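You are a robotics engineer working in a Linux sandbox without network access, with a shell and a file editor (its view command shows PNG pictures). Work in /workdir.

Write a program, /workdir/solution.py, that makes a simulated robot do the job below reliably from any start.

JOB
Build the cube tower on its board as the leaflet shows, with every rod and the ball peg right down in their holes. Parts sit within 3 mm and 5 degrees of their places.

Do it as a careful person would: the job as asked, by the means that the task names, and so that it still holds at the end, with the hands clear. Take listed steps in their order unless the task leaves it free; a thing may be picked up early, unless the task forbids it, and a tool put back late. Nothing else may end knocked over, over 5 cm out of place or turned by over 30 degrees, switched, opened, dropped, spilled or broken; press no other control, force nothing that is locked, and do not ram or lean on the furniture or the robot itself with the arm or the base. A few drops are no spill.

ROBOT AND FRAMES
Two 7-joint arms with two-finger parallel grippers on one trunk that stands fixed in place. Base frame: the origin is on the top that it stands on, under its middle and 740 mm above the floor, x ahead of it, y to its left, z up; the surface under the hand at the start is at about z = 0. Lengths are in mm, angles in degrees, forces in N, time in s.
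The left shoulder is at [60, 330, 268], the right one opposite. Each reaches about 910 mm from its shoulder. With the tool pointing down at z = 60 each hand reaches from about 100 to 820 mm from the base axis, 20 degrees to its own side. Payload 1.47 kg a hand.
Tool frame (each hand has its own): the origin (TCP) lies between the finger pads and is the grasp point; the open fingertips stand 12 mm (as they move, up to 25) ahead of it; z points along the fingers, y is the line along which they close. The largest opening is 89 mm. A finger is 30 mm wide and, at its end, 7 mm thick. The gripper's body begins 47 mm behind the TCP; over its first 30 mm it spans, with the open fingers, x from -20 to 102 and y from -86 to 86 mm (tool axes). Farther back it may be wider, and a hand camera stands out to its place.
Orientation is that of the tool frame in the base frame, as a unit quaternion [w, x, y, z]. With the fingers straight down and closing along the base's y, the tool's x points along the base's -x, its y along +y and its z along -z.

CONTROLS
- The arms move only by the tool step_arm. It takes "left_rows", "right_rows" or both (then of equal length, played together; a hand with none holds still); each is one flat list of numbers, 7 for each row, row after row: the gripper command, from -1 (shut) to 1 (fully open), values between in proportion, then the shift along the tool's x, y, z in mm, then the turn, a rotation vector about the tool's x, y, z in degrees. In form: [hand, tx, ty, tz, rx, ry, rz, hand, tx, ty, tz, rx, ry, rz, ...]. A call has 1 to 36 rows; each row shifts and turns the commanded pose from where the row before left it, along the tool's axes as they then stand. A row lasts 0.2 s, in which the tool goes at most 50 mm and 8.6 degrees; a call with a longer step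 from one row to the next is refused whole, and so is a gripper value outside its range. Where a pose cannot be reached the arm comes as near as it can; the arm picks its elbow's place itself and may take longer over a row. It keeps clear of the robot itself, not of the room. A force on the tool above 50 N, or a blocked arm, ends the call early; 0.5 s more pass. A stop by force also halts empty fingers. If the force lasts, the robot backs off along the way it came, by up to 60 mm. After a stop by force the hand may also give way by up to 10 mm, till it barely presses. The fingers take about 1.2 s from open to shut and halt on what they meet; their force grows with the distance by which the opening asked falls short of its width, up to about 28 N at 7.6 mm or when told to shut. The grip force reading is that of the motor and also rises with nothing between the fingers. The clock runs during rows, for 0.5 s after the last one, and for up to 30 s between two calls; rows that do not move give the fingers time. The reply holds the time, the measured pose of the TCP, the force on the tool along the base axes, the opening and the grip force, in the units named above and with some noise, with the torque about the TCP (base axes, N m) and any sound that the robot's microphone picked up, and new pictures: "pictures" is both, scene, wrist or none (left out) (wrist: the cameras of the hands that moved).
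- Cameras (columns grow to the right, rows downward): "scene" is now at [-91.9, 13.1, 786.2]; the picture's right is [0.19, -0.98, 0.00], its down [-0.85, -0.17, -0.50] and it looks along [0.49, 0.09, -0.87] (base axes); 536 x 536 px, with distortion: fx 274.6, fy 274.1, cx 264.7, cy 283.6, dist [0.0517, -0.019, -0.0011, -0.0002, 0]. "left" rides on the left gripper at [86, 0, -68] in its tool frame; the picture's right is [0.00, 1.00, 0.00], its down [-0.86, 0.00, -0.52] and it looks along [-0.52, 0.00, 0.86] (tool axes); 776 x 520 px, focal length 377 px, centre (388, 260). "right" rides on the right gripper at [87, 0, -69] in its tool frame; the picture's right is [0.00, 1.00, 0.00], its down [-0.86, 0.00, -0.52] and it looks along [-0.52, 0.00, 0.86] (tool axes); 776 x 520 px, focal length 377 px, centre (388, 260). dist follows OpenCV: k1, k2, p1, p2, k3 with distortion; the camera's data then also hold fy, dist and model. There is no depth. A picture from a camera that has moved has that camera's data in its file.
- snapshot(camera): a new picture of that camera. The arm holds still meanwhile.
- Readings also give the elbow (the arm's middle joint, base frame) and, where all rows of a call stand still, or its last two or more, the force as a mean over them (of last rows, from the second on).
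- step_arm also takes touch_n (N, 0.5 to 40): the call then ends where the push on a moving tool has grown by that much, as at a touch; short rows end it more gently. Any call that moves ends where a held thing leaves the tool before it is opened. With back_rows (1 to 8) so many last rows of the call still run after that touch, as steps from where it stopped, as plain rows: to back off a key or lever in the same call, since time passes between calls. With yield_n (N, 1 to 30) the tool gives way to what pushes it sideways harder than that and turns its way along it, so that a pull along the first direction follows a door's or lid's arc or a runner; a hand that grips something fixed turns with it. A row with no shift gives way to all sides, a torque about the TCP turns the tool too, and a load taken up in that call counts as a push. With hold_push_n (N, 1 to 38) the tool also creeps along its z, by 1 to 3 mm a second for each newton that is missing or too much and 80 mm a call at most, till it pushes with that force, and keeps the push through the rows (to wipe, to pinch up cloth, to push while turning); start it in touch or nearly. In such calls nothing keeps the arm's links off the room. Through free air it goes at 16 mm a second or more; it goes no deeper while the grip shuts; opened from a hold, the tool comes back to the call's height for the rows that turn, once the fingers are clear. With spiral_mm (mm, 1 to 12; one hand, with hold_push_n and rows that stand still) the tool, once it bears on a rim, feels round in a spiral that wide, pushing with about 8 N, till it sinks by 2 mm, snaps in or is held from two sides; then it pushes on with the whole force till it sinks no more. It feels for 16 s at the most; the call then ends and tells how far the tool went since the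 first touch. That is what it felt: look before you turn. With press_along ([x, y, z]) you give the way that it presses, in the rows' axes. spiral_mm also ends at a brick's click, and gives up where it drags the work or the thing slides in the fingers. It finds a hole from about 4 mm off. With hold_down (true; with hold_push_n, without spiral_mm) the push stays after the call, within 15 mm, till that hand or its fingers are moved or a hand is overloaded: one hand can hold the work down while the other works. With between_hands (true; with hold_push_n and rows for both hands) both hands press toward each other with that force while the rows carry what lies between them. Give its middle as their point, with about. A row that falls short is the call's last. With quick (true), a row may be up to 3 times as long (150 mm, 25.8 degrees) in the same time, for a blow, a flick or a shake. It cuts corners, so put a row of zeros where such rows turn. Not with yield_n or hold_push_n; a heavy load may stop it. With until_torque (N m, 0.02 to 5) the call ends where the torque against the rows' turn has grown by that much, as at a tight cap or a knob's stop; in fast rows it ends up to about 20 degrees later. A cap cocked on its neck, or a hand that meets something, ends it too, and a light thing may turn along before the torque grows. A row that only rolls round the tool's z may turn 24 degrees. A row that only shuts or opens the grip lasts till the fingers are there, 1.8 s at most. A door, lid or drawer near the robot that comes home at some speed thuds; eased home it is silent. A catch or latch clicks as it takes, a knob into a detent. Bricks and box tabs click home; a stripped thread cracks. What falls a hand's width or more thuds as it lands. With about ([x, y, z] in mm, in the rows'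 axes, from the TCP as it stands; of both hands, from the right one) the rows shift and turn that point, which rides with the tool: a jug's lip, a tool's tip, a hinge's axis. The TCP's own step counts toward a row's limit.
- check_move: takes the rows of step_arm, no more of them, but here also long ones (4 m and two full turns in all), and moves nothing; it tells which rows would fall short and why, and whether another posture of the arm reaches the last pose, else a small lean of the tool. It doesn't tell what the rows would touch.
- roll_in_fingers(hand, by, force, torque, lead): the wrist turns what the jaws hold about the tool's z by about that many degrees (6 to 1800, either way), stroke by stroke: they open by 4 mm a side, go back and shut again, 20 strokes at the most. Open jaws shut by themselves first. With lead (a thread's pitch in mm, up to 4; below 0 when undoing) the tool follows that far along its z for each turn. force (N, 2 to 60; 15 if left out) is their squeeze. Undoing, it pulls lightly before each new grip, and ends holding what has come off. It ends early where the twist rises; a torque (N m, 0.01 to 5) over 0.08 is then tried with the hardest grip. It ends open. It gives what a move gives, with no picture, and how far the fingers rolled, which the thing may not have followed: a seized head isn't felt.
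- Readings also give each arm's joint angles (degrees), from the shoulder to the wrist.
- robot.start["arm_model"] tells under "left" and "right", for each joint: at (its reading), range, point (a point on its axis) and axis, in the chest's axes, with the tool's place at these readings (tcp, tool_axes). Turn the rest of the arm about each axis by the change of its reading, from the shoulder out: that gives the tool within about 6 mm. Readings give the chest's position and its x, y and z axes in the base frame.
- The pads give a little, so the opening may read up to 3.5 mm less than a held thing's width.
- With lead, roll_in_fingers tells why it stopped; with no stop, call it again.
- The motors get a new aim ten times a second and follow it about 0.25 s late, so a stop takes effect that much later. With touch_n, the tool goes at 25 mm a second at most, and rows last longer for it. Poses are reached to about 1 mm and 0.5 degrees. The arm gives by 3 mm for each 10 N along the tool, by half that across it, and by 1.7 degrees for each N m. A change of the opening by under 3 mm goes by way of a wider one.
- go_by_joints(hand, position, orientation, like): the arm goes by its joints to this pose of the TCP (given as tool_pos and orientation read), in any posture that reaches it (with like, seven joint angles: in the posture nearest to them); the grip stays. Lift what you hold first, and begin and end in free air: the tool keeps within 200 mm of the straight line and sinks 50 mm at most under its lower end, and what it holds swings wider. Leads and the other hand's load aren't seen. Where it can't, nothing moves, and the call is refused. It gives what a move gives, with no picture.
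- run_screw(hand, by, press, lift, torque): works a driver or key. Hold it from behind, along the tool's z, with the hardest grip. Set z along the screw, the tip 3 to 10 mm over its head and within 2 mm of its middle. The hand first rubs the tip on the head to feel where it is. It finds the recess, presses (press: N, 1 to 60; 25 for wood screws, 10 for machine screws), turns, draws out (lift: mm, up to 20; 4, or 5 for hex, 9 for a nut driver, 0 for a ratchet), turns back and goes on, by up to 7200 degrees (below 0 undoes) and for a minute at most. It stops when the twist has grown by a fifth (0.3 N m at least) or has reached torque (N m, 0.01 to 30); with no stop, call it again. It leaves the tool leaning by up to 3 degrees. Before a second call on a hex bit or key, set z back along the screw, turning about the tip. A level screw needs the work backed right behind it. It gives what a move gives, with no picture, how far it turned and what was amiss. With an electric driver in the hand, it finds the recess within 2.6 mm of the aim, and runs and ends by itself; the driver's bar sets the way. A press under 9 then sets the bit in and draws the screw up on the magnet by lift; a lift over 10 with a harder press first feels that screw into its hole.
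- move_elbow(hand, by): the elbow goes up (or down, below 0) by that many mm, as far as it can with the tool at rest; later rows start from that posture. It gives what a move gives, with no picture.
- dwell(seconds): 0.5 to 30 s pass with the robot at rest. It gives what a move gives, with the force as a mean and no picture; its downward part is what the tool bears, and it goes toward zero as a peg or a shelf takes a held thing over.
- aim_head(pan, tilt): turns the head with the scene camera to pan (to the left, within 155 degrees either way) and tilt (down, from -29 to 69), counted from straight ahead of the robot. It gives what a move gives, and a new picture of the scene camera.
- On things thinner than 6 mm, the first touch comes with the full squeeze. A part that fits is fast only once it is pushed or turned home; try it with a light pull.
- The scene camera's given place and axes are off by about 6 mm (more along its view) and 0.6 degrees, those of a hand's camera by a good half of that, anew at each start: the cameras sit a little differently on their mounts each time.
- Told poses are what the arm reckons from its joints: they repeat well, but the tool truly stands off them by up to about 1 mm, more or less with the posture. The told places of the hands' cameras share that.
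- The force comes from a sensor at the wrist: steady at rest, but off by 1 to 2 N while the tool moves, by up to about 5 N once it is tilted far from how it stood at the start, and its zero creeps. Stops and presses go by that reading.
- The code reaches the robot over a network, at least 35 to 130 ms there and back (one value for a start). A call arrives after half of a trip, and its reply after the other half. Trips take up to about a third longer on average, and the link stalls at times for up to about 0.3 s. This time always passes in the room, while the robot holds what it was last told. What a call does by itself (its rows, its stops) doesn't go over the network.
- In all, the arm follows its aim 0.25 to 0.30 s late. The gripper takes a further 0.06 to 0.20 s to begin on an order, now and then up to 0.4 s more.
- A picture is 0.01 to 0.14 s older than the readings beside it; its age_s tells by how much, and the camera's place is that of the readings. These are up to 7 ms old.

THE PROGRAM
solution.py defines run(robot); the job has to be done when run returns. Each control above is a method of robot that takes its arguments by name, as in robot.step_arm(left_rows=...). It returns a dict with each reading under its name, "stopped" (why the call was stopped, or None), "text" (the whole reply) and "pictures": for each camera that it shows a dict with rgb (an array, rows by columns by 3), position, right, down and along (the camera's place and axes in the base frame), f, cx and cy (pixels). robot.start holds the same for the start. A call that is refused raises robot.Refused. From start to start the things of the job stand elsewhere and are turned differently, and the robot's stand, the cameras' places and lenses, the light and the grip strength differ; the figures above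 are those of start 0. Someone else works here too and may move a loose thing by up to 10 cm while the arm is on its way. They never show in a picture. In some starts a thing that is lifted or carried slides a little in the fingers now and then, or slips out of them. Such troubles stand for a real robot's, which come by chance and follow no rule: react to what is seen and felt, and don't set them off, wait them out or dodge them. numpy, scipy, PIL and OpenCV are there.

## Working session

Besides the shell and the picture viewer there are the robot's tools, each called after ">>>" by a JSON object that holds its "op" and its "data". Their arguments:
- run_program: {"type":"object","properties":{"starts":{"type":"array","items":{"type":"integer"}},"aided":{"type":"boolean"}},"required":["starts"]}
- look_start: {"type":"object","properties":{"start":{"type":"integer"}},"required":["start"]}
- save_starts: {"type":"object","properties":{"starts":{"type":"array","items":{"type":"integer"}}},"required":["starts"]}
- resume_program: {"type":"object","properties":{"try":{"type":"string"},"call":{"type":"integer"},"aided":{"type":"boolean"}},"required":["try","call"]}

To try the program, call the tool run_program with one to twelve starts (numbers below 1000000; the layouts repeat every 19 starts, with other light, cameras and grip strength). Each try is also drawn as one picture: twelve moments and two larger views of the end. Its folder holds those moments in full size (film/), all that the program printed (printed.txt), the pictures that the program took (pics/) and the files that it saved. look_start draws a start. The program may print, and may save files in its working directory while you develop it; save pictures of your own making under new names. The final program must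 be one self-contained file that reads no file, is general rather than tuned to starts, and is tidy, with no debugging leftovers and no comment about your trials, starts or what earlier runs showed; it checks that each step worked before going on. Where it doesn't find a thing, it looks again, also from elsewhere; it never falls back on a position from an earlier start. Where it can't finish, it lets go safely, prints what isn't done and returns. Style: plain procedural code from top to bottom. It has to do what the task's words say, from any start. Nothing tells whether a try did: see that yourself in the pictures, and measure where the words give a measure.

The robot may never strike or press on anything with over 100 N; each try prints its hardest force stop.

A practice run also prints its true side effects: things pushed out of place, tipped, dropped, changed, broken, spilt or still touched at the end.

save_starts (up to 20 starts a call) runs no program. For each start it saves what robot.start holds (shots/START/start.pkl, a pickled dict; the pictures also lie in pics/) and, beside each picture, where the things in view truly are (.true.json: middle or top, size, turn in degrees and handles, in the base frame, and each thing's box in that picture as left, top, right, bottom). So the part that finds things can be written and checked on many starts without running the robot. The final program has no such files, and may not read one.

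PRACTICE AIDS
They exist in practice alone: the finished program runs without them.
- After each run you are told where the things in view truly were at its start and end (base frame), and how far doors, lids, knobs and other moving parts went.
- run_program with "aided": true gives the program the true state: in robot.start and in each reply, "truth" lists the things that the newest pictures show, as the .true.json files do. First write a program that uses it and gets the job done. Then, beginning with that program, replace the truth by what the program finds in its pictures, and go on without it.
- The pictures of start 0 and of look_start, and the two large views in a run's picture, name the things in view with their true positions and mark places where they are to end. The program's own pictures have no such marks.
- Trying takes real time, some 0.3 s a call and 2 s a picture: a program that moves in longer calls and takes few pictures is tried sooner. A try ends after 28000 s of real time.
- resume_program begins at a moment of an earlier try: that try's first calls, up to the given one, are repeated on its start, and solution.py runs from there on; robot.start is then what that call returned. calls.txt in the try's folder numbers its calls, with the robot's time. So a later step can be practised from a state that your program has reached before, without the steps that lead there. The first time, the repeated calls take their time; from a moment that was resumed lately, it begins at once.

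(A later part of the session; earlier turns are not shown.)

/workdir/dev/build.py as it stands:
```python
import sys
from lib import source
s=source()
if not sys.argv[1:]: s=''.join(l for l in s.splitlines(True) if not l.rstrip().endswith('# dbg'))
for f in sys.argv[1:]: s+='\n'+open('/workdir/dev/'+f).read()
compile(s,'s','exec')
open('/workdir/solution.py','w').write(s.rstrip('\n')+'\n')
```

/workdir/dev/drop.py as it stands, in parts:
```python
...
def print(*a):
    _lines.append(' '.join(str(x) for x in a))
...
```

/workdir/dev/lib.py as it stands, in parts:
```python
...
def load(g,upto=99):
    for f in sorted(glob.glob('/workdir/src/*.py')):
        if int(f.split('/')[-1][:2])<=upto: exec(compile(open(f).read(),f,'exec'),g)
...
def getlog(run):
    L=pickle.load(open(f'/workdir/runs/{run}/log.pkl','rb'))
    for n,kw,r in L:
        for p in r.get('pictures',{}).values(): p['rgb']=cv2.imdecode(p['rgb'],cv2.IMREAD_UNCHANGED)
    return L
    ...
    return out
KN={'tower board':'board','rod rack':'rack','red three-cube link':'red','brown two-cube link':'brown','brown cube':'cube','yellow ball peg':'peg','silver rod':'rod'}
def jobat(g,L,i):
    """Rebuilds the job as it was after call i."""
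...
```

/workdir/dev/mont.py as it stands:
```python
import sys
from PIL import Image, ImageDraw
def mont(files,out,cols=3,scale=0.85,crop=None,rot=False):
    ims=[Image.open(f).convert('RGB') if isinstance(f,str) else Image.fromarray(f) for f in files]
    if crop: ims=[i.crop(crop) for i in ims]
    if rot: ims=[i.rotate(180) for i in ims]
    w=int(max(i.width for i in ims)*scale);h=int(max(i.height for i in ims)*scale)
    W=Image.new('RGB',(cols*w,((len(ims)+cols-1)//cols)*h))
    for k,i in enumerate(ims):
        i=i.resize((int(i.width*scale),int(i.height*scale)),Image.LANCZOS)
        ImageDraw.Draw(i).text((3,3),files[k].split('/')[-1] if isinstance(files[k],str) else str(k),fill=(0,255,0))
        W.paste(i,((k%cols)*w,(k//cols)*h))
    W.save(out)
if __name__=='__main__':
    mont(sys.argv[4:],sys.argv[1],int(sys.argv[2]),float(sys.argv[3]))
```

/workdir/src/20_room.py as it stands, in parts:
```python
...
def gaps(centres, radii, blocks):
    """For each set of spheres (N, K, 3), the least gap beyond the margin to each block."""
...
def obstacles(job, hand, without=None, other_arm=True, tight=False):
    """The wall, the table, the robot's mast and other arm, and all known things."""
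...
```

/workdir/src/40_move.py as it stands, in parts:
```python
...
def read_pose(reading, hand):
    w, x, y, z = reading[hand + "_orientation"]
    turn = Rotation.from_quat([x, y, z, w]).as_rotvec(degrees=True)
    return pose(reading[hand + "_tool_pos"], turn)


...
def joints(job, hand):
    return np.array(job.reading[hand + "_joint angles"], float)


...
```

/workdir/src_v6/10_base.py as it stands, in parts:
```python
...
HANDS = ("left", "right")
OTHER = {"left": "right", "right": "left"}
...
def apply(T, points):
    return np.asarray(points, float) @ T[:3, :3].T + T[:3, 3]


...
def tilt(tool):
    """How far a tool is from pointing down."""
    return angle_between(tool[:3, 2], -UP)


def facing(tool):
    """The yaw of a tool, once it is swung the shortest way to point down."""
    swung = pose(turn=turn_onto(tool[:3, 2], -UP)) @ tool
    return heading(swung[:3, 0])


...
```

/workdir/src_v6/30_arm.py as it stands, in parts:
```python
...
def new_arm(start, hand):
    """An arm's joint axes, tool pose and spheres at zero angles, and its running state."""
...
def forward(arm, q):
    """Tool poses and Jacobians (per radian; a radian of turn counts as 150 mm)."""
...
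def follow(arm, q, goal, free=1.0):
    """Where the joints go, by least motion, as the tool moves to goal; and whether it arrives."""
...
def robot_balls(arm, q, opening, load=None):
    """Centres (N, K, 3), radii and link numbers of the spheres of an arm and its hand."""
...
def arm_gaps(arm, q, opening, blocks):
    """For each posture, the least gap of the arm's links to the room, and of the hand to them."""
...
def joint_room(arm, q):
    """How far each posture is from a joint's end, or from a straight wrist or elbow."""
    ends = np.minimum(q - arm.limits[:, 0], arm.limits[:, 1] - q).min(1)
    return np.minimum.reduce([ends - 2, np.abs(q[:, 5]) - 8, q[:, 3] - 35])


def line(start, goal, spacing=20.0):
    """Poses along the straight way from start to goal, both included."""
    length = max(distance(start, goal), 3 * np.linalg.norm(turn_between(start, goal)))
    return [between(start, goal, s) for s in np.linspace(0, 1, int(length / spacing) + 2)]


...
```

```bash
cd /workdir/dev; python3 build.py; grep -cE "dbg|DROP|pickle|truth" ../solution.py; cd ../runs; for n in 139 147; do echo "== $n"; grep -vE "^   (load|seat|sits|built|shaft|calib)|^      " 028_start$n/lines.txt | awk '/DROP/{f=1} f' | cut -c1-130 | uniq -c | tail -n 48 | head -n 48; done
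```

```text
0
== 139
      1 DROP 4 brown 0.89 [ 364. -100.  130.] 186.2 call 119
      1 Trying again: the brown link slipped out of the fingers
      1   fallen brown [364.4 -98.8  34. ] 0 False 0.85
      1 brown right 0 [364.4 -98.8  34. ] 209.0 13
      1 brown left 48 [ 81.5 197.   14. ] 234.5 74
      1 Trying again: no free way for the left hand
      1 brown right 38 [ 81.5 197.   14. ] 246.4 227
      1 Trying again: the brown link has to be gripped another way
      1   fallen brown [ 304.7 -550.1   14. ] 0 False 0.72
      1 brown right 0 [ 304.7 -550.1   14. ] 298.4 7
      1 rod left 24 [ 202.6 -296.5   32. ] 335.4 18
      1 rod left 12 [108.2  34.2  32. ] 358.7 15
      1 rod right 12 [105.6  -9.6  32. ] 384.6 15
      1 rod right 12 [102.9 -53.5  32. ] 414.8 14
      1 red right 0 [434.5 -83.7  14. ] 436.9 3
      1 red right 0 [ 394.3 -375.6   14. ] 463.4 3
      1 rod left 0 [ 257.8 -319.3   32. ] 492.7 3
      1 DROP 12 rod 0.99 [284. -84. 247.] 510.0 call 310
      1 Trying again: the rod slipped out of the fingers
      1   fallen rod [284.8 -80.3  44. ] 0 False 0.84
      1 rod right 48 [284.8 -80.3  44. ] 550.0 131
      1 Trying again: the fingers did not close on the rod
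      1   fallen rod [287.4   5.4   5. ] 90 False 0.76
      1 rod left 90 [287.4   5.4   5. ] 600.3 24
      1 Trying again: it found no way there; nothing moved
      1 Trying again: stopped (left hand): the arm was blocked; the commanded pose is now the measured one
     16 Trying again: it found no way there; nothing moved
      1 Not done: still to put in: rod, rod, red link, rod, cube, ball peg
== 147
      1 DROP 15 rod 0.96 [338. -70. 247.] 645.6 call 410
      1    tower 0.7080986499786377 [335.6 -80.2  10.4] -0.18608433461420795 0.7993197278911565 1.0
      1 Trying again: the tower is not where it was
      1 Trying again: the rod has slid in the fingers
      1 Trying another way: the rod slipped out of the fingers
      1 Trying again: the rod slipped out of the fingers
      1 rod left 0 [297.2  72.6  32. ] 685.9 3
      1 Trying again: the rod is no longer where it was
      1   fallen rod [349.3 108.4  44. ] 0 False 0.55
      1 rod left 0 [349.3 108.4  44. ] 704.4 3
      1 Trying again: the rod is no longer where it was
      1   fallen rod [363.6  36.2   5. ] 90 False 0.81
      1 Trying again: no rod can be gripped
      1   fallen rod [363.8  36.6   5. ] 90 False 0.81
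      1 Trying again: no rod can be gripped
      1 rod left 0 [297.7  71.5  32. ] 804.1 5
      1 Trying again: the rod is no longer where it was
      1   fallen rod [349.7 108.2  44. ] 0 False 0.55
      1 rod left 0 [349.7 108.2  44. ] 826.1 5
      1 Trying again: the rod is no longer where it was
      1   fallen rod [ -6.8 523.1   5. ] 90 False 0.52
      1 Trying again: no rod can be gripped
      1 Trying another way: it found no way there; nothing moved
      1 rod left 0 [356.8 150.4  32. ] 1265.8 3
      1 Trying again: the rod is no longer where it was
      1   fallen rod [364.3  40.    5. ] 90 True 0.58
      1 Trying again: no rod can be gripped
      1   fallen rod [363.7  36.4   5. ] 90 False 0.82
      1 Trying again: no rod can be gripped
      1 rod left 0 [297.5  71.6  32. ] 1360.8 6
      1 Trying again: the rod is no longer where it was
      1   fallen rod [349.6 107.5  44. ] 0 False 0.56
      1 rod left 0 [349.6 107.5  44. ] 1384.2 4
      1 Trying again: the rod is no longer where it was
      1 rod left 0 [297.6  71.5  32. ] 1441.8 7
      1 Trying again: the rod is no longer where it was
      1   fallen rod [349.6 107.3  44. ] 0 False 0.57
      1 rod left 0 [349.6 107.3  44. ] 1470.3 6
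      1 Trying again: the rod is no longer where it was
      1   fallen rod [333.  -80.2  25. ] 90 False 0.53
      1 Trying again: no rod can be gripped
      1   fallen rod [ 477.8 -116.8    5. ] 90 False 0.65
      1 rod right 90 [ 477.8 -116.8    5. ] 1608.9 20
      1 Trying again: the rod slipped out of the fingers
      1   fallen rod [ 454.8 -100.5    5. ] 90 False 0.85
      1 rod right 90 [ 454.8 -100.5    5. ] 1638.3 22
      1 Trying again: the rod does not go into its place
      1 Not done: still to put in: rod, cube, ball peg
```

```bash
cd /workdir/runs; grep -n -A42 "DROP 1[0-3]" 028_start147/lines.txt | grep -vE "calib" | cut -c1-110 | head -24; echo ...; grep -A16 "DROP 15" 028_start147/lines.txt | cut -c1-120; cat > /workdir/dev/calls.py <<'E'
from lib import *
run,a,b=sys.argv[1],int(sys.argv[2]),int(sys.argv[3])
L=pickle.load(open(f'/workdir/runs/{run}/log.pkl','rb'))
for i,(n,kw,r) in enumerate(L[a:b+1],a):
    if 'refused' in r: print(i,n,'REFUSED',r['refused'][:50],np.round(kw.get('position',0)));continue
    if n=='snapshot': print(i,'snap');continue
    h=kw.get('hand') or ('left' if 'left_rows' in kw else 'right')
    print(i,n[:4],h[0],np.round(r[h+'_tool_pos']).astype(int),r[h+'_opening'],np.round(r[h+'_force']).astype(int),'/'.join(w for w in r['where'][-4:] if w not in('command','move_through','call')),(r['stopped'] or '')[:60])
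E
cd /workdir/dev; python3 calls.py 028_start147 406 432; python3 calls.py 028_start139 322 362 | uniq -f1 | head -44
```

```text
123:DROP 12 rod 0.56 [357.  52. 196.] 520.4 call 332
124-Trying again: the rod slipped out of the fingers
125-  fallen rod [387.   45.9   5. ] 90 False 0.82
126-rod left 80 [387.   45.9   5. ] 536.0 54
127-   load [-0.  0. -0.] [-0.   0.5  0. ] 0.88 5
128-   load [-0.3 -0.5 -1.1] [ 0.1  1.  -0. ] 0.88 5
129-   seat [-0.4  1. ] 0.98 0.19
130-      -1.0
131-   load [ 0.1 -0.3 -0.1] [ 0.2  0.2 -0. ] 0.88 5
132-   sits [ 0.6 -0.1 -1. ] 0.2
133-   built [-0.5  1.5  0.2] [-0.9  0.2 -0. ] 0.74 1.0
134-rod right 0 [ 352.6 -313.6   32. ] 574.9 1
135-   load [0.  0.  0.1] [-0.1 -0.3 -0. ] 0.97 5
136-   load [-0.   0.1  0.4] [-0.  -0.3  0. ] 0.97 5
137-   seat [-0.3  1.5] 0.84 0.88
138-      0.3
139-   load [-0.1 -0.2 -0.1] [-0.1 -0.2  0. ] 1.0 5
140-   sits [0.5 0.3 0.2] 0.2
141-   built [-0.3  1.3 -0.1] [0.3 0.1 0. ] 0.97 1.0
142-red right 0 [ 525.6 -388.    14. ] 599.7 6
143-   load [-0.2  0.8  0.2] [-0.2  0.3 -0.1] 0.93 5
144-   load [ 0.3 -0.8 -0.1] [ 0.1 -0.  -0.1] 0.91 5
145-   seat [-0.4  0.4] 0.96 0.61
146-   seat [-0.   1.1] 0.87 1.0
...
DROP 15 rod 0.96 [338. -70. 247.] 645.6 call 410
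   load [  0.1  -0.4 -12.1] [-0.2 -0.1  0. ] 0.48 5
   seat [-1.3  0.9] 0.3 0.85
   seat [-1.2 -0.6] 0.33 0.84
   tower 0.7080986499786377 [335.6 -80.2  10.4] -0.18608433461420795 0.7993197278911565 1.0
Trying again: the tower is not where it was
   load [  0.2  -0.3 -12.4] [-0.1 -0.5  0. ] 0.48 5
   seat [ 0.1 -0.9] 0.84 0.87
      19.1
      18.9
   load [-0.1 -0.3 11.9] [ 0.2  0.3 -0. ] 0.51 5
Trying again: the rod has slid in the fingers
Trying another way: the rod slipped out of the fingers
Trying again: the rod slipped out of the fingers
rod left 0 [297.2  72.6  32. ] 685.9 3
Trying again: the rod is no longer where it was
  fallen rod [349.3 108.4  44. ] 0 False 0.55
406 step l [314 158 112] 9.9 [0 0 0] take/glide 
407 snap
408 step l [314 158 246] 9.9 [0 0 0] travel/glide 
409 go_b l [338 -71 247] 9.9 [0 0 0] travel/swing/swing 
410 step l [338 -71 247] 21.7 [0 0 0] fill/put_in/travel/swing 
411 step l [338 -71 247] 9.9 [0 0 0] fill/put_in/travel/swing 
412 go_b l [336 -82 247] 9.9 [0 1 3] travel/swing/swing 
413 snap
414 go_b l [ 364 -123  455] 9.9 [-1  0 -1] travel/swing/swing 
415 snap
416 go_b l [381 -61 455] 9.9 [0 0 0] travel/swing/swing 
417 snap
418 go_b l [ 300 -115  455] 9.9 [ 0  0 -1] travel/swing/swing 
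419 snap
420 step l [ 300 -115  455] 9.9 [-1  0 -1] back_off/glide 
421 go_b l [335 -80 245] 9.9 [0 0 0] travel/swing/swing 
422 snap
423 step l [336 -81 236] 9.9 [0 0 2] lower/glide 
424 step l [336 -81 236] 9.9 [0 0 1] lower/glide stopped in row 3 (left hand): the force on the tool changed 
425 step l [336 -82 236] 9.9 [0 0 5] lower/twist_in 
426 step l [336 -82 236] 9.9 [-1  0  1] lower/glide stopped in row 4 (left hand): the force on the tool changed 
427 step l [335 -80 245] 9.9 [0 0 0] put_in/glide 
428 snap
429 step l [335 -80 245] 9.9 [0 0 0] back_off/glide 
430 go_b l [450  50 198] 0.0 [ 1  2 -1] travel/swing/swing stopped (left hand): the held thing left the tool; the comma
431 step l [447  45 199] 0.0 [0 0 0] back_off/glide 
432 step l [447  45 199] 88.7 [0 1 0] set_grip/glide 
322 step l [350 294 341] 88.4 [0 0 0] travel/glide 
323 step r [ 350 -559  340] 17.7 [0 0 0] set_grip/glide 
324 go_b r [276 -27 280] 17.7 [0 0 0] travel/swing/swing 
325 step r [275 -27 107] 17.7 [0 0 1] travel/glide 
326 snap
327 step r [275 -29 104] 17.7 [0 0 1] take/glide 
328 step r [282 -68  69] 17.7 [0 0 1] take/glide 
329 step r [282 -68  69] 0.0 [0 0 1] set_grip/glide 
330 step r [282 -68  69] 18.0 [0 0 1] set_grip/glide 
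331 step r [282 -68  69] 18.0 [0 0 1] back_off/glide 
332 step r [274 -26 108] 18.0 [0 0 0] back_off/glide 
333 step r [274 -26 108] 88.4 [0 0 1] set_grip/glide 
334 step r [274 -26 139] 88.4 [0 0 1] travel/glide 
335 go_b r [276 -87 199] 88.4 [0 0 0] travel/swing/swing 
336 snap
337 go_b r [288 -83 218] 88.4 [0 0 0] travel/swing/swing 
338 snap
339 go_b r [280 -76 219] 88.4 [0 0 0] travel/swing/swing 
340 snap
341 go_b r [ 350 -559  340] 88.4 [0 0 0] travel/swing/swing 
342 step l [350 294 341] 26.4 [0 0 0] set_grip/glide 
343 step l [350 294 431] 26.4 [0 0 0] travel/glide 
344 go_b l [460  28 430] 26.4 [0 0 0] travel/swing/swing 
345 step l [287  28  84] 26.4 [0 0 0] travel/glide 
346 snap
347 step l [287  28  79] 26.4 [0 0 0] take/glide 
348 step l [288  28  27] 26.4 [0 0 0] take/glide 
349 step l [288  28  27] 10.0 [0 0 0] set_grip/glide 
350 step l [288  28  43] 10.0 [ 0  0 -1] take/glide 
351 step l [288  28  85] 10.0 [ 0  0 -1] take/glide 
352 snap
353 step l [288  28 248] 10.0 [0 0 0] travel/glide 
354 go_by_joints REFUSED it found no way there; nothing moved [193. -10. 233.]
355 step l [288  28 247] 10.0 [0 0 0] back_off/glide 
356 step l [315  28 302] 10.0 [0 0 0] travel/glide 
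357 go_b l [297  24 281] 10.0 [0 0 0] travel/swing/swing stopped (left hand): the arm was blocked; the commanded pose
358 step l [298  24 281] 10.0 [0 0 0] back_off/glide 
359 go_by_joints REFUSED it found no way there; nothing moved [294. -61. 192.]
360 step l [298  24 281] 10.0 [0 0 0] back_off/glide 
361 go_by_joints REFUSED it found no way there; nothing moved [300. -66. 192.]
362 step l [298  24 281] 10.0 [0 0 0] back_off/glide 
```

```bash
cd /workdir/dev; python3 - <<'E'
from lib import *
load(globals())
L=getlog('028_start139')
for i in (351,353,356,357,358):
    r=L[i][2];job=jobat(globals(),L,i);a=job.arm['left'];q=joints(job,'left')
    c,rad,num=robot_balls(a,q[None],10.)
    bl=obstacles(job,'left');g=gaps(c[:,num>1],rad[num>1],bl)[0]
    print(i,q,r['left_elbow'],'tilt',round(tilt(a.aim)),'facing',round(facing(a.aim)),'arm',arm_gaps(a,q[None],10.,bl).round(),joint_room(a,q[None]).round(),'nearest',g.argmin(),g.min().round())
for i in (354,357,359,361): print(i,np.round(L[i][1]['like']))
print(a.limits.T, job.wall)
print(L[357][2]['text'][:300])
E
cd ../runs; for n in 135 137 141 143; do echo "== $n"; grep -vE "^   (load|seat|sits|built|shaft|calib)|^      " 028_start$n/lines.txt | tac | awk '{print} /DROP/{exit}' | tac | cut -c1-100 | uniq -c | head -n 9; done
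```

```text
351 [ 46.5  -2.9   6.5 146.9   0.6  35.8 142.9] [81.0, 299.1, 563.1] tilt 0 facing 90 arm [62.] [28.] nearest 1 60.0
353 [ 51.1 -18.4   1.7 132.4   0.6  65.9 142.8] [31.9, 362.0, 563.1] tilt 0 facing 90 arm [-2.] [30.] nearest 0 -2.0
356 [ 49.2 -16.4   0.5 121.6   0.2  74.7 140. ] [39.0, 354.0, 563.9] tilt 0 facing 90 arm [3.] [33.] nearest 0 3.0
357 [ 46.1 -23.3   3.4 132.9   6.1  63.5 117.7] [10.8, 377.0, 558.3] tilt 8 facing 71 arm [-20.] [46.] nearest 0 -20.0
358 [ 46.1 -23.3   3.4 132.8   6.   63.5 117.8] [10.8, 377.0, 558.3] tilt 8 facing 71 arm [-20.] [46.] nearest 0 -20.0
354 [ 36.  -2.   3. 130.  47.  90.   8.]
357 [ 21.   5.  19. 114.  37.  98.  13.]
359 [  58.   22.  -34.  135.   92.  102. -153.]
361 [  67.   42.  -48.  114.   87.  126. -152.]
[[-175. -116. -175.   -3. -175.  -95. -175.]
 [ 175.  118.  175.  181.  175.  178.  175.]] 464.0
t: 631.0
left_tool_pos: [297.4, 24.5, 280.6]
left_orientation: [0.064, 0.813, 0.578, -0.029]
left_force: [0.0, 0.0, -0.2]
left_torque: [-0.01, 0.0, 0.0]
left_opening: 10.0
left_finger_force: 20.2
left_joint angles: [46.1, -23.3, 3.4, 132.9, 6.1, 63.5, 117.7]
left_elbow: [10.8, 377.0, 558.3]
right_to
== 135
      1 DROP 15 rod 0.81 [286. -35. 244.] 642.5 call 392
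      1 Trying again: the rod slipped out of the fingers
      1   fallen rod [ 249.5 -112.    51.1] 2 True 0.6
      1 Trying again: no rod can be gripped
      1   fallen rod [ 241.4 -148.5   28.6] 5 True 0.54
      1 Trying again: no rod can be gripped
      1   fallen rod [239.2 -62.2  25. ] 90 False 0.56
      1 Trying again: no rod can be gripped
      1   fallen rod [ 249.7 -112.2   44. ] 0 False 0.5
== 137
      1 DROP 17 peg 0.58 [ 358. -273.  281.] 927.6 call 552
      1 Trying again: the ball peg slipped out of the fingers
      1   fallen peg [ 398.2 -343.4   10.6] 74 True 0.71
      1 peg right 60 [ 398.2 -343.4   10.6] 943.9 24
      1 Trying again: the ball peg does not seem to sit in its place
      4 Trying another way: it found no way there; nothing moved
      1 Trying another way: stopped in row 2 (left hand): the arm was blocked (forearm on something outside)
      1 Not done: still to put in: ball peg
== 141
      1 DROP 17 peg 0.57 [ 333. -134.  246.] 847.4 call 520
      1 Trying again: the ball peg slipped out of the fingers
      1 Trying another way: it found no way there; nothing moved
      1 Not done: still to put in: ball peg
== 143
      1 DROP 13 rod 0.63 [349.  -6. 246.] 503.0 call 317
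      1 Trying again: the rod slipped out of the fingers
      1   fallen rod [335.5 -29.7  44. ] 0 False 0.71
      1 rod right 45 [335.5 -29.7  44. ] 537.5 295
      1 Trying again: the fingers did not close on the rod
      1   fallen rod [353.  -32.8  25. ] 90 False 0.61
      1 rod right 60 [353.  -32.8  25. ] 572.9 348
      1 Trying again: the rod has to be gripped another way
      1   fallen rod [ 419.8 -279.3    5. ] 90 False 0.74
```

```bash
cd /workdir/runs; python3 - <<'E'
import cv2,numpy as np,glob
a=[]
for n,k in ((139,-1),(147,-1),(137,-1)):
    im=cv2.imread(sorted(glob.glob(f'028_start{n}/film/*.png'))[k]);a.append(cv2.resize(im,(500,500)))
cv2.imwrite('/workdir/v/a.png',np.hstack(a))
E
```

```text
(no output)
```

View /workdir/v/a.png

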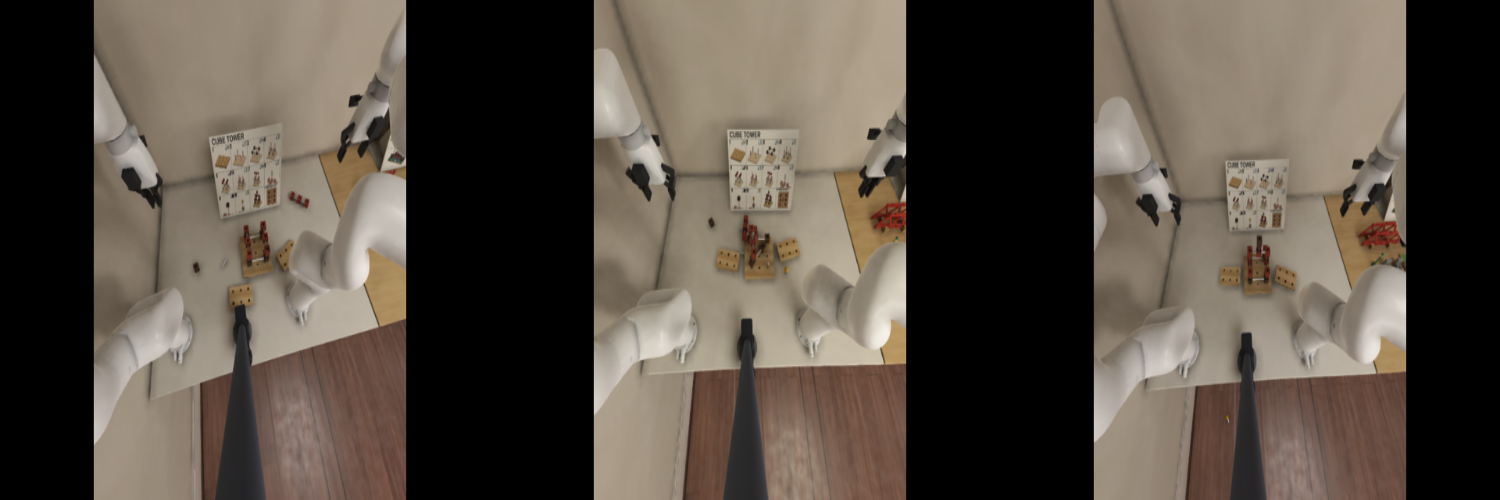

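```bash
cd /workdir/dev; cat > t_refuse.py <<'E'
from lib import *
load(globals())
from multiprocessing import Pool
def one(run):
    L=pickle.load(open(f'/workdir/runs/{run}/log.pkl','rb'));out=[]
    if 'arm_model' not in L[0][2] or 'left' not in L[0][2].get('pictures',{}): return out
    last=None
    for i,(n,kw,r) in enumerate(L):
        if n=='go_by_joints' and last is not None and 'like' in kw:
            try: job=jobat(globals(),L,last)
            except Exception: continue
            h=kw['hand'];a=job.arm[h];q0=joints(job,h);q1=np.array(kw['like'])
            s=np.linspace(0,1,40)[:,None];q=q0+(q1-q0)*s
            c,rad,num=robot_balls(a,q,a.opening);bl=obstacles(job,h)
            g=gaps(c[:,num>1],rad[num>1],bl[:5])
            o=OTHER[h];co,ro,no=robot_balls(job.arm[o],joints(job,o)[None],89.)
            og=(np.linalg.norm(c[:,:,None]-co[0],axis=-1)-rad[:,None]-ro).min()
            inner,outer=num<3,num>4
            sg=(np.linalg.norm(c[:,inner,None]-c[:,None,outer],axis=-1)-rad[inner,None]-rad[outer]).min()
            P=forward(a,q)[0][:,:3,3];bulge=np.linalg.norm(P-P[0]-s*(P[-1]-P[0]),axis=1).max();sag=min(P[0,2],P[-1,2])-P[:,2].min()
            ref='refused' in r
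            dt=None if ref else r['t']-job.reading['t']
            out.append(dict(run=run,i=i,h=h,ref=ref,stop=None if ref else r['stopped'],wall=g[:,0].min(),mast=g[:,2:5].min(),other=og,own=sg,bulge=bulge,sag=sag,dq=np.abs(q1-q0).max(),dt=dt,miss=None if ref else np.abs(np.array(r[h+'_joint angles'])-q1).max(),q0=q0,q1=q1,lim=joint_room(a,q).min()))
        if 'job' in r and 'left_tool_pos' in r: last=i
    return out
runs=[r for r in sorted(os.listdir('/workdir/runs')) if r[:3] in('015','018','020','028') and os.path.exists(f'/workdir/runs/{r}/log.pkl')]
with Pool(2) as p: R=sum(p.map(one,runs),[])
pickle.dump(R,open('swings.pkl','wb'))
f=lambda o:print(o['run'][4:],o['i'],o['h'][0],*[f"{k} {o[k]:.0f}" for k in('wall','mast','other','own','bulge','sag','dq','lim')],(o['stop'] or '')[:40])
print(len(R));seen=set()
for o in R:
    if (o['ref'] or (o['stop'] and 'held' not in o['stop'])) and (o['run'],tuple(o['q0'].round())) not in seen: seen.add((o['run'],tuple(o['q0'].round())));f(o)
ok=[o for o in R if not o['ref'] and not o['stop']]
for k in('wall','mast','other','own','bulge','sag','dq','lim','miss'): print(k,np.percentile([o[k] for o in ok],[0,0.2,1,5,50,99,100]).round())
E
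python3 t_refuse.py
```

```text
3336
start127 433 r wall 577 mast 119 other 192 own 96 bulge 90 sag 41 dq 124 lim -7 
start133 386 r wall 685 mast 168 other 401 own 147 bulge 25 sag 19 dq 231 lim 21 
start135 549 r wall 708 mast 169 other 422 own 30 bulge 35 sag 0 dq 66 lim 12 
start135 552 r wall 718 mast 178 other 433 own 31 bulge 11 sag 0 dq 44 lim 16 
start135 572 r wall 683 mast 173 other 406 own 12 bulge 19 sag 0 dq 231 lim 15 
start135 717 r wall 509 mast 171 other 294 own 30 bulge 122 sag 0 dq 109 lim 12 
start135 736 r wall 700 mast 193 other 425 own 30 bulge 2 sag 0 dq 43 lim 12 
start135 739 r wall 718 mast 178 other 433 own 31 bulge 11 sag 0 dq 44 lim 16 
start135 804 l wall 56 mast 66 other 275 own 31 bulge 73 sag 0 dq 63 lim 14 
start135 826 l wall 58 mast 48 other 261 own 24 bulge 12 sag 0 dq 69 lim 14 
start137 639 r wall 699 mast 146 other 400 own 36 bulge 67 sag 0 dq 110 lim 13 
start137 758 r wall 699 mast 146 other 400 own 35 bulge 66 sag 0 dq 108 lim 13 
start139 354 l wall -2 mast 90 other 214 own 149 bulge 34 sag 20 dq 135 lim 30 
start139 357 l wall 3 mast 129 other 224 own 168 bulge 27 sag 10 dq 127 lim 33 stopped (left hand): the arm was blocked
start139 359 l wall -20 mast 108 other 196 own 144 bulge 93 sag 0 dq 271 lim 20 
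start141 475 r wall 548 mast 168 other 265 own 98 bulge 77 sag 28 dq 297 lim 15 
start141 487 r wall 464 mast 150 other 222 own 233 bulge 17 sag 0 dq 143 lim 18 
start141 489 r wall 467 mast 150 other 243 own 232 bulge 23 sag 2 dq 152 lim 26 
start141 492 r wall 444 mast 155 other 213 own 120 bulge 143 sag 0 dq 159 lim 15 
start141 699 r wall 721 mast 109 other 340 own 29 bulge 13 sag 0 dq 57 lim 11 
start145 406 l wall 31 mast 147 other 220 own 141 bulge 84 sag 40 dq 218 lim 30 
start147 625 r wall 699 mast 147 other 402 own 36 bulge 67 sag 0 dq 109 lim 13 
start151 229 r wall 627 mast 119 other 318 own 36 bulge 114 sag 33 dq 110 lim 23 
start151 232 r wall 629 mast 142 other 336 own 58 bulge 57 sag 30 dq 135 lim 14 
wall [-20.  -2.   2.  25. 173. 756. 889.]
mast [ -1.  11.  17.  51. 149. 181. 196.]
other [ 26.  35.  43.  65. 269. 420. 449.]
own [  1.  10.  20.  61. 124. 210. 233.]
bulge [  0.   0.   0.   1.  23. 160. 172.]
sag [ 0.  0.  0.  0.  0.  8. 40.]
dq [  5.   6.  14.  27.  68. 203. 280.]
lim [-0.  6. 10. 15. 30. 57. 68.]
miss [ 0.  0.  0.  0.  1. 11. 22.]
```

```bash
cd /workdir/dev; grep -A18 "DROP 17" ../runs/028_start137/lines.txt | cut -c1-100; python3 - <<'E'
from lib import *
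L=getlog('028_start137');ims=[]
for i in range(553,600):
    n,kw,r=L[i]
    if n=='snapshot' and any(w in r['where'] for w in('take','put_in','confirm')):
        im=list(r['pictures'].values())[0]['rgb'][200:520,258:518,::-1].copy();cv2.putText(im,str(i),(4,16),0,0.6,(0,0,255),2);ims.append(im)
        print(i,r['where'][-3:-1],[(t['name'][:9],t['centre']) for t in r.get('truth',[]) if 'ball' in t['name'] or t['name']=='brown cube'])
cv2.imwrite('/workdir/v/a.png',np.hstack(ims[:6]))
E
python3 calls.py 028_start137 572 584; python3 - <<'E'
import pickle
L=pickle.load(open('/workdir/runs/028_start137/log.pkl','rb'))
print([i for i,(n,kw,r) in enumerate(L) if 'outside' in (r.get('stopped') or '')])
E
```

```text
DROP 17 peg 0.58 [ 358. -273.  281.] 927.6 call 552
Trying again: the ball peg slipped out of the fingers
  fallen peg [ 398.2 -343.4   10.6] 74 True 0.71
peg right 60 [ 398.2 -343.4   10.6] 943.9 24
   load [-0.7  0.  -0.1] [ 0. -0.  0.] 1.0 5
   shaft [ 14.7  -1.5 -15.3] 7 10 0 0
   load [-0.4 -0.6  3.6] [0. 0. 0.] 1.0 5
   shaft [-25.9  20.6   0.1] 13 22 0 0
   seat [1.  1.3] 0.68 0.85
      5.4
      -0.3
   load [-0.7 -0.6  1.8] [-0. -0. -0.] 1.0 5
   shaft [-31.6  24.8  -0.1] 10 17 0 0
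   sits [ 1.7 -0.8  1.7] 0.9
   built [1.6 1.2 1.9] [-0.  0.  0.] 0.22 1.0
Trying again: the ball peg does not seem to sit in its place
Trying another way: it found no way there; nothing moved
Trying another way: it found no way there; nothing moved
Trying another way: it found no way there; nothing moved
564 ['fetch', 'take'] [('brown cub', [336.0, -80.0, 222.0]), ('yellow ba', [397.0, -335.0, 9.0])]
570 ['fetch', 'take'] [('brown cub', [336.0, -80.0, 222.0]), ('yellow ba', [395.0, -335.0, 68.0])]
573 ['fill', 'put_in'] [('brown cub', [336.0, -80.0, 222.0]), ('yellow ba', [338.0, -81.0, 279.0])]
578 ['put_in', 'sits_right'] [('brown cub', [342.0, -82.0, 221.0]), ('yellow ba', [341.0, -81.0, 249.0])]
581 ['fill', 'confirm'] [('brown cub', [347.0, -81.0, 221.0]), ('yellow ba', [-190.0, 54.0, -687.0])]
572 go_b r [332 -98 299] 22.8 [ 0  0 -1] travel/swing/swing 
573 snap
574 step r [333 -96 285] 22.8 [ 0  0 -1] lower/glide 
575 step r [335 -97 272] 22.8 [0 0 1] lower/glide stopped in row 9 (right hand): the force on the tool changed
576 step r [334 -97 271] 22.8 [0 0 2] lower/twist_in 
577 step r [335 -97 266] 22.8 [0 0 2] lower/glide stopped in row 5 (right hand): the force on the tool changed
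578 snap
579 step r [335 -97 266] 39.9 [ 0  0 -1] set_grip/glide 
580 step r [334 -97 316] 39.9 [ 0  0 -1] let_go/glide 
581 snap
582 step r [334 -97 315] 39.9 [ 0  0 -1] back_off/glide 
583 step r [334 -97 315] 88.8 [ 0  0 -1] set_grip/glide 
584 go_b r [345 -71 287] 88.8 [ 0 -1  0] travel/swing/swing 
[798]
```

View /workdir/v/a.png

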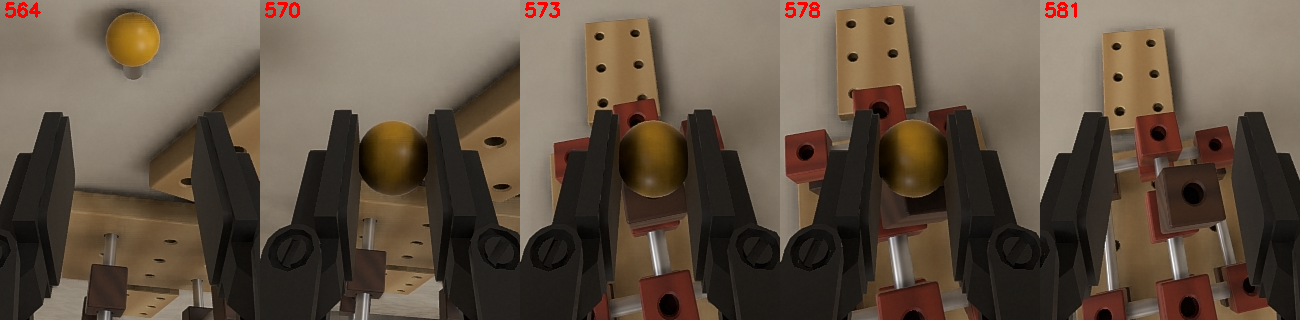

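```bash
cd /workdir/dev; python3 calls.py 028_start137 794 800; python3 - <<'E'
from lib import *
load(globals())
L=pickle.load(open('/workdir/runs/028_start137/log.pkl','rb'))
for i in (795,796,797,798):
    if 'left_tool_pos' not in L[i][2]: continue
    job=jobat(globals(),L,i);a=job.arm['left'];q=joints(job,'left')
    c,rad,num=robot_balls(a,q[None],89.)
    bl=obstacles(job,'left');m=(num>1)&(num<7);g=gaps(c[:,m],rad[m],bl)[0]
    print(i,q,L[i][2]['left_elbow'],'nearest',g.argmin(),g.min().round(),'wall',round(job.wall),'minx',(c[0,m,0]-rad[m]).min().round(),'maxy',(c[0,m,1]+rad[m]).max().round())
job=jobat(globals(),L,797);a=job.arm['left'];rows=np.reshape(L[798][1]['left_rows'],(-1,7));print(rows[:,1:4].sum(0).round(),len(rows))
print([ (r[4:],round(pickle.load(open(f'/workdir/runs/{r}/log.pkl','rb'))[60][2]['job']['wall'])) for r in ('028_start137','018_start137','014_start118')])
E
```

```text
794 go_b l [164 382 198] 88.8 [0 0 0] travel/swing/swing 
795 snap
796 step l [164 382 334] 88.8 [0 0 0] travel/glide 
797 go_b l [122 361 334] 88.8 [0 0 0] travel/swing/swing 
798 step l [121 361 333] 88.8 [0 0 0] travel/glide stopped in row 2 (left hand): the arm was blocked (forearm o
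799 go_b l [169 392 273] 88.8 [0 1 0] travel/swing/swing 
800 step l [169 392 216] 88.8 [0 0 0] travel/glide 
796 [-2.550e+01 -6.680e+01 -1.000e-01  1.432e+02 -4.000e-01  1.095e+02
 -3.100e+00] [-163.8, 223.0, 432.1] nearest 0 53.0 wall 518 minx -246.0 maxy 455.0
797 [  -6.4  -76.9   -5.8  144.4   -3.6  117.9 -156.1] [-213.1, 305.0, 385.1] nearest 0 44.0 wall 518 minx -272.0 maxy 464.0
798 [  12.2  -79.6   -9.9  144.2   -6.9  119.5 -138.9] [-211.0, 398.1, 372.1] nearest 0 -15.0 wall 518 minx -265.0 maxy 523.0
[-3. -0. 25.] 2
[('start137', 518), ('start137', 518), ('start118', 518)]
```

```bash
cd /workdir/dev; cat > t_drift.py <<'E'
from lib import *
load(globals())
from multiprocessing import Pool
def one(run):
    L=pickle.load(open(f'/workdir/runs/{run}/log.pkl','rb'));out=[];last=None
    A={h:new_arm(L[0][2],h) for h in HANDS}
    for i,(n,kw,r) in enumerate(L):
        if n=='step_arm' and last and 'refused' not in r and ('travel' in r['where']):
            h='left' if 'left_rows' in kw else 'right';a=A[h]
            q0=np.array([last[h+'_joint angles']]);T0,T1=read_pose(last,h),read_pose(r,h);q=q0
            for T in line(T0,T1): q,_=follow(a,q,T)
            e=lambda q:robot_balls(a,q,89.)[0][0,10]
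            w=apply(T1,(0,0,-245))
            out.append((np.linalg.norm(e(q)-e(np.array([r[h+'_joint angles']]))),np.linalg.norm((w-a.shoulder)[:2]),q0[0,1],'look' in r['where'],'search' in r['where']))
        if 'left_tool_pos' in r: last=r
    return out
runs=[r for r in sorted(os.listdir('/workdir/runs')) if r[:3] in('018','028')]
with Pool(2) as p: R=np.array(sum(p.map(one,runs),[]),float)
for lo,hi in((0,60),(60,90),(90,120),(120,160),(160,220),(220,900)):
    m=(R[:,1]>=lo)&(R[:,1]<hi)
    if m.any(): print('wrist off axis',lo,hi,m.sum(),'looks',int(R[m,3].sum()),'search',int(R[m,4].sum()),np.percentile(R[m,0],[50,90,99,100]).round())
for lo,hi in((-120,-70),(-70,-60),(-60,-50),(-50,-30),(-30,90)):
    m=(R[:,2]>=lo)&(R[:,2]<hi)
    if m.any(): print('joint2',lo,hi,m.sum(),'looks',int(R[m,3].sum()),'search',int(R[m,4].sum()),np.percentile(R[m,0],[50,90,99,100]).round())
E
python3 t_drift.py
```

```text
wrist off axis 90 120 4 looks 4 search 4 [45. 95. 98. 99.]
wrist off axis 120 160 8 looks 8 search 8 [1. 3. 3. 3.]
wrist off axis 160 220 23 looks 22 search 22 [1. 4. 5. 5.]
wrist off axis 220 900 596 looks 110 search 117 [ 0.  2.  7. 10.]
joint2 -120 -70 33 looks 31 search 31 [ 1.  4. 95. 99.]
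joint2 -70 -60 7 looks 6 search 6 [1. 2. 2. 2.]
joint2 -60 -50 14 looks 13 search 13 [1. 2. 4. 5.]
joint2 -50 -30 45 looks 26 search 26 [1. 2. 3. 3.]
joint2 -30 90 532 looks 68 search 75 [ 0.  2.  7. 10.]
```

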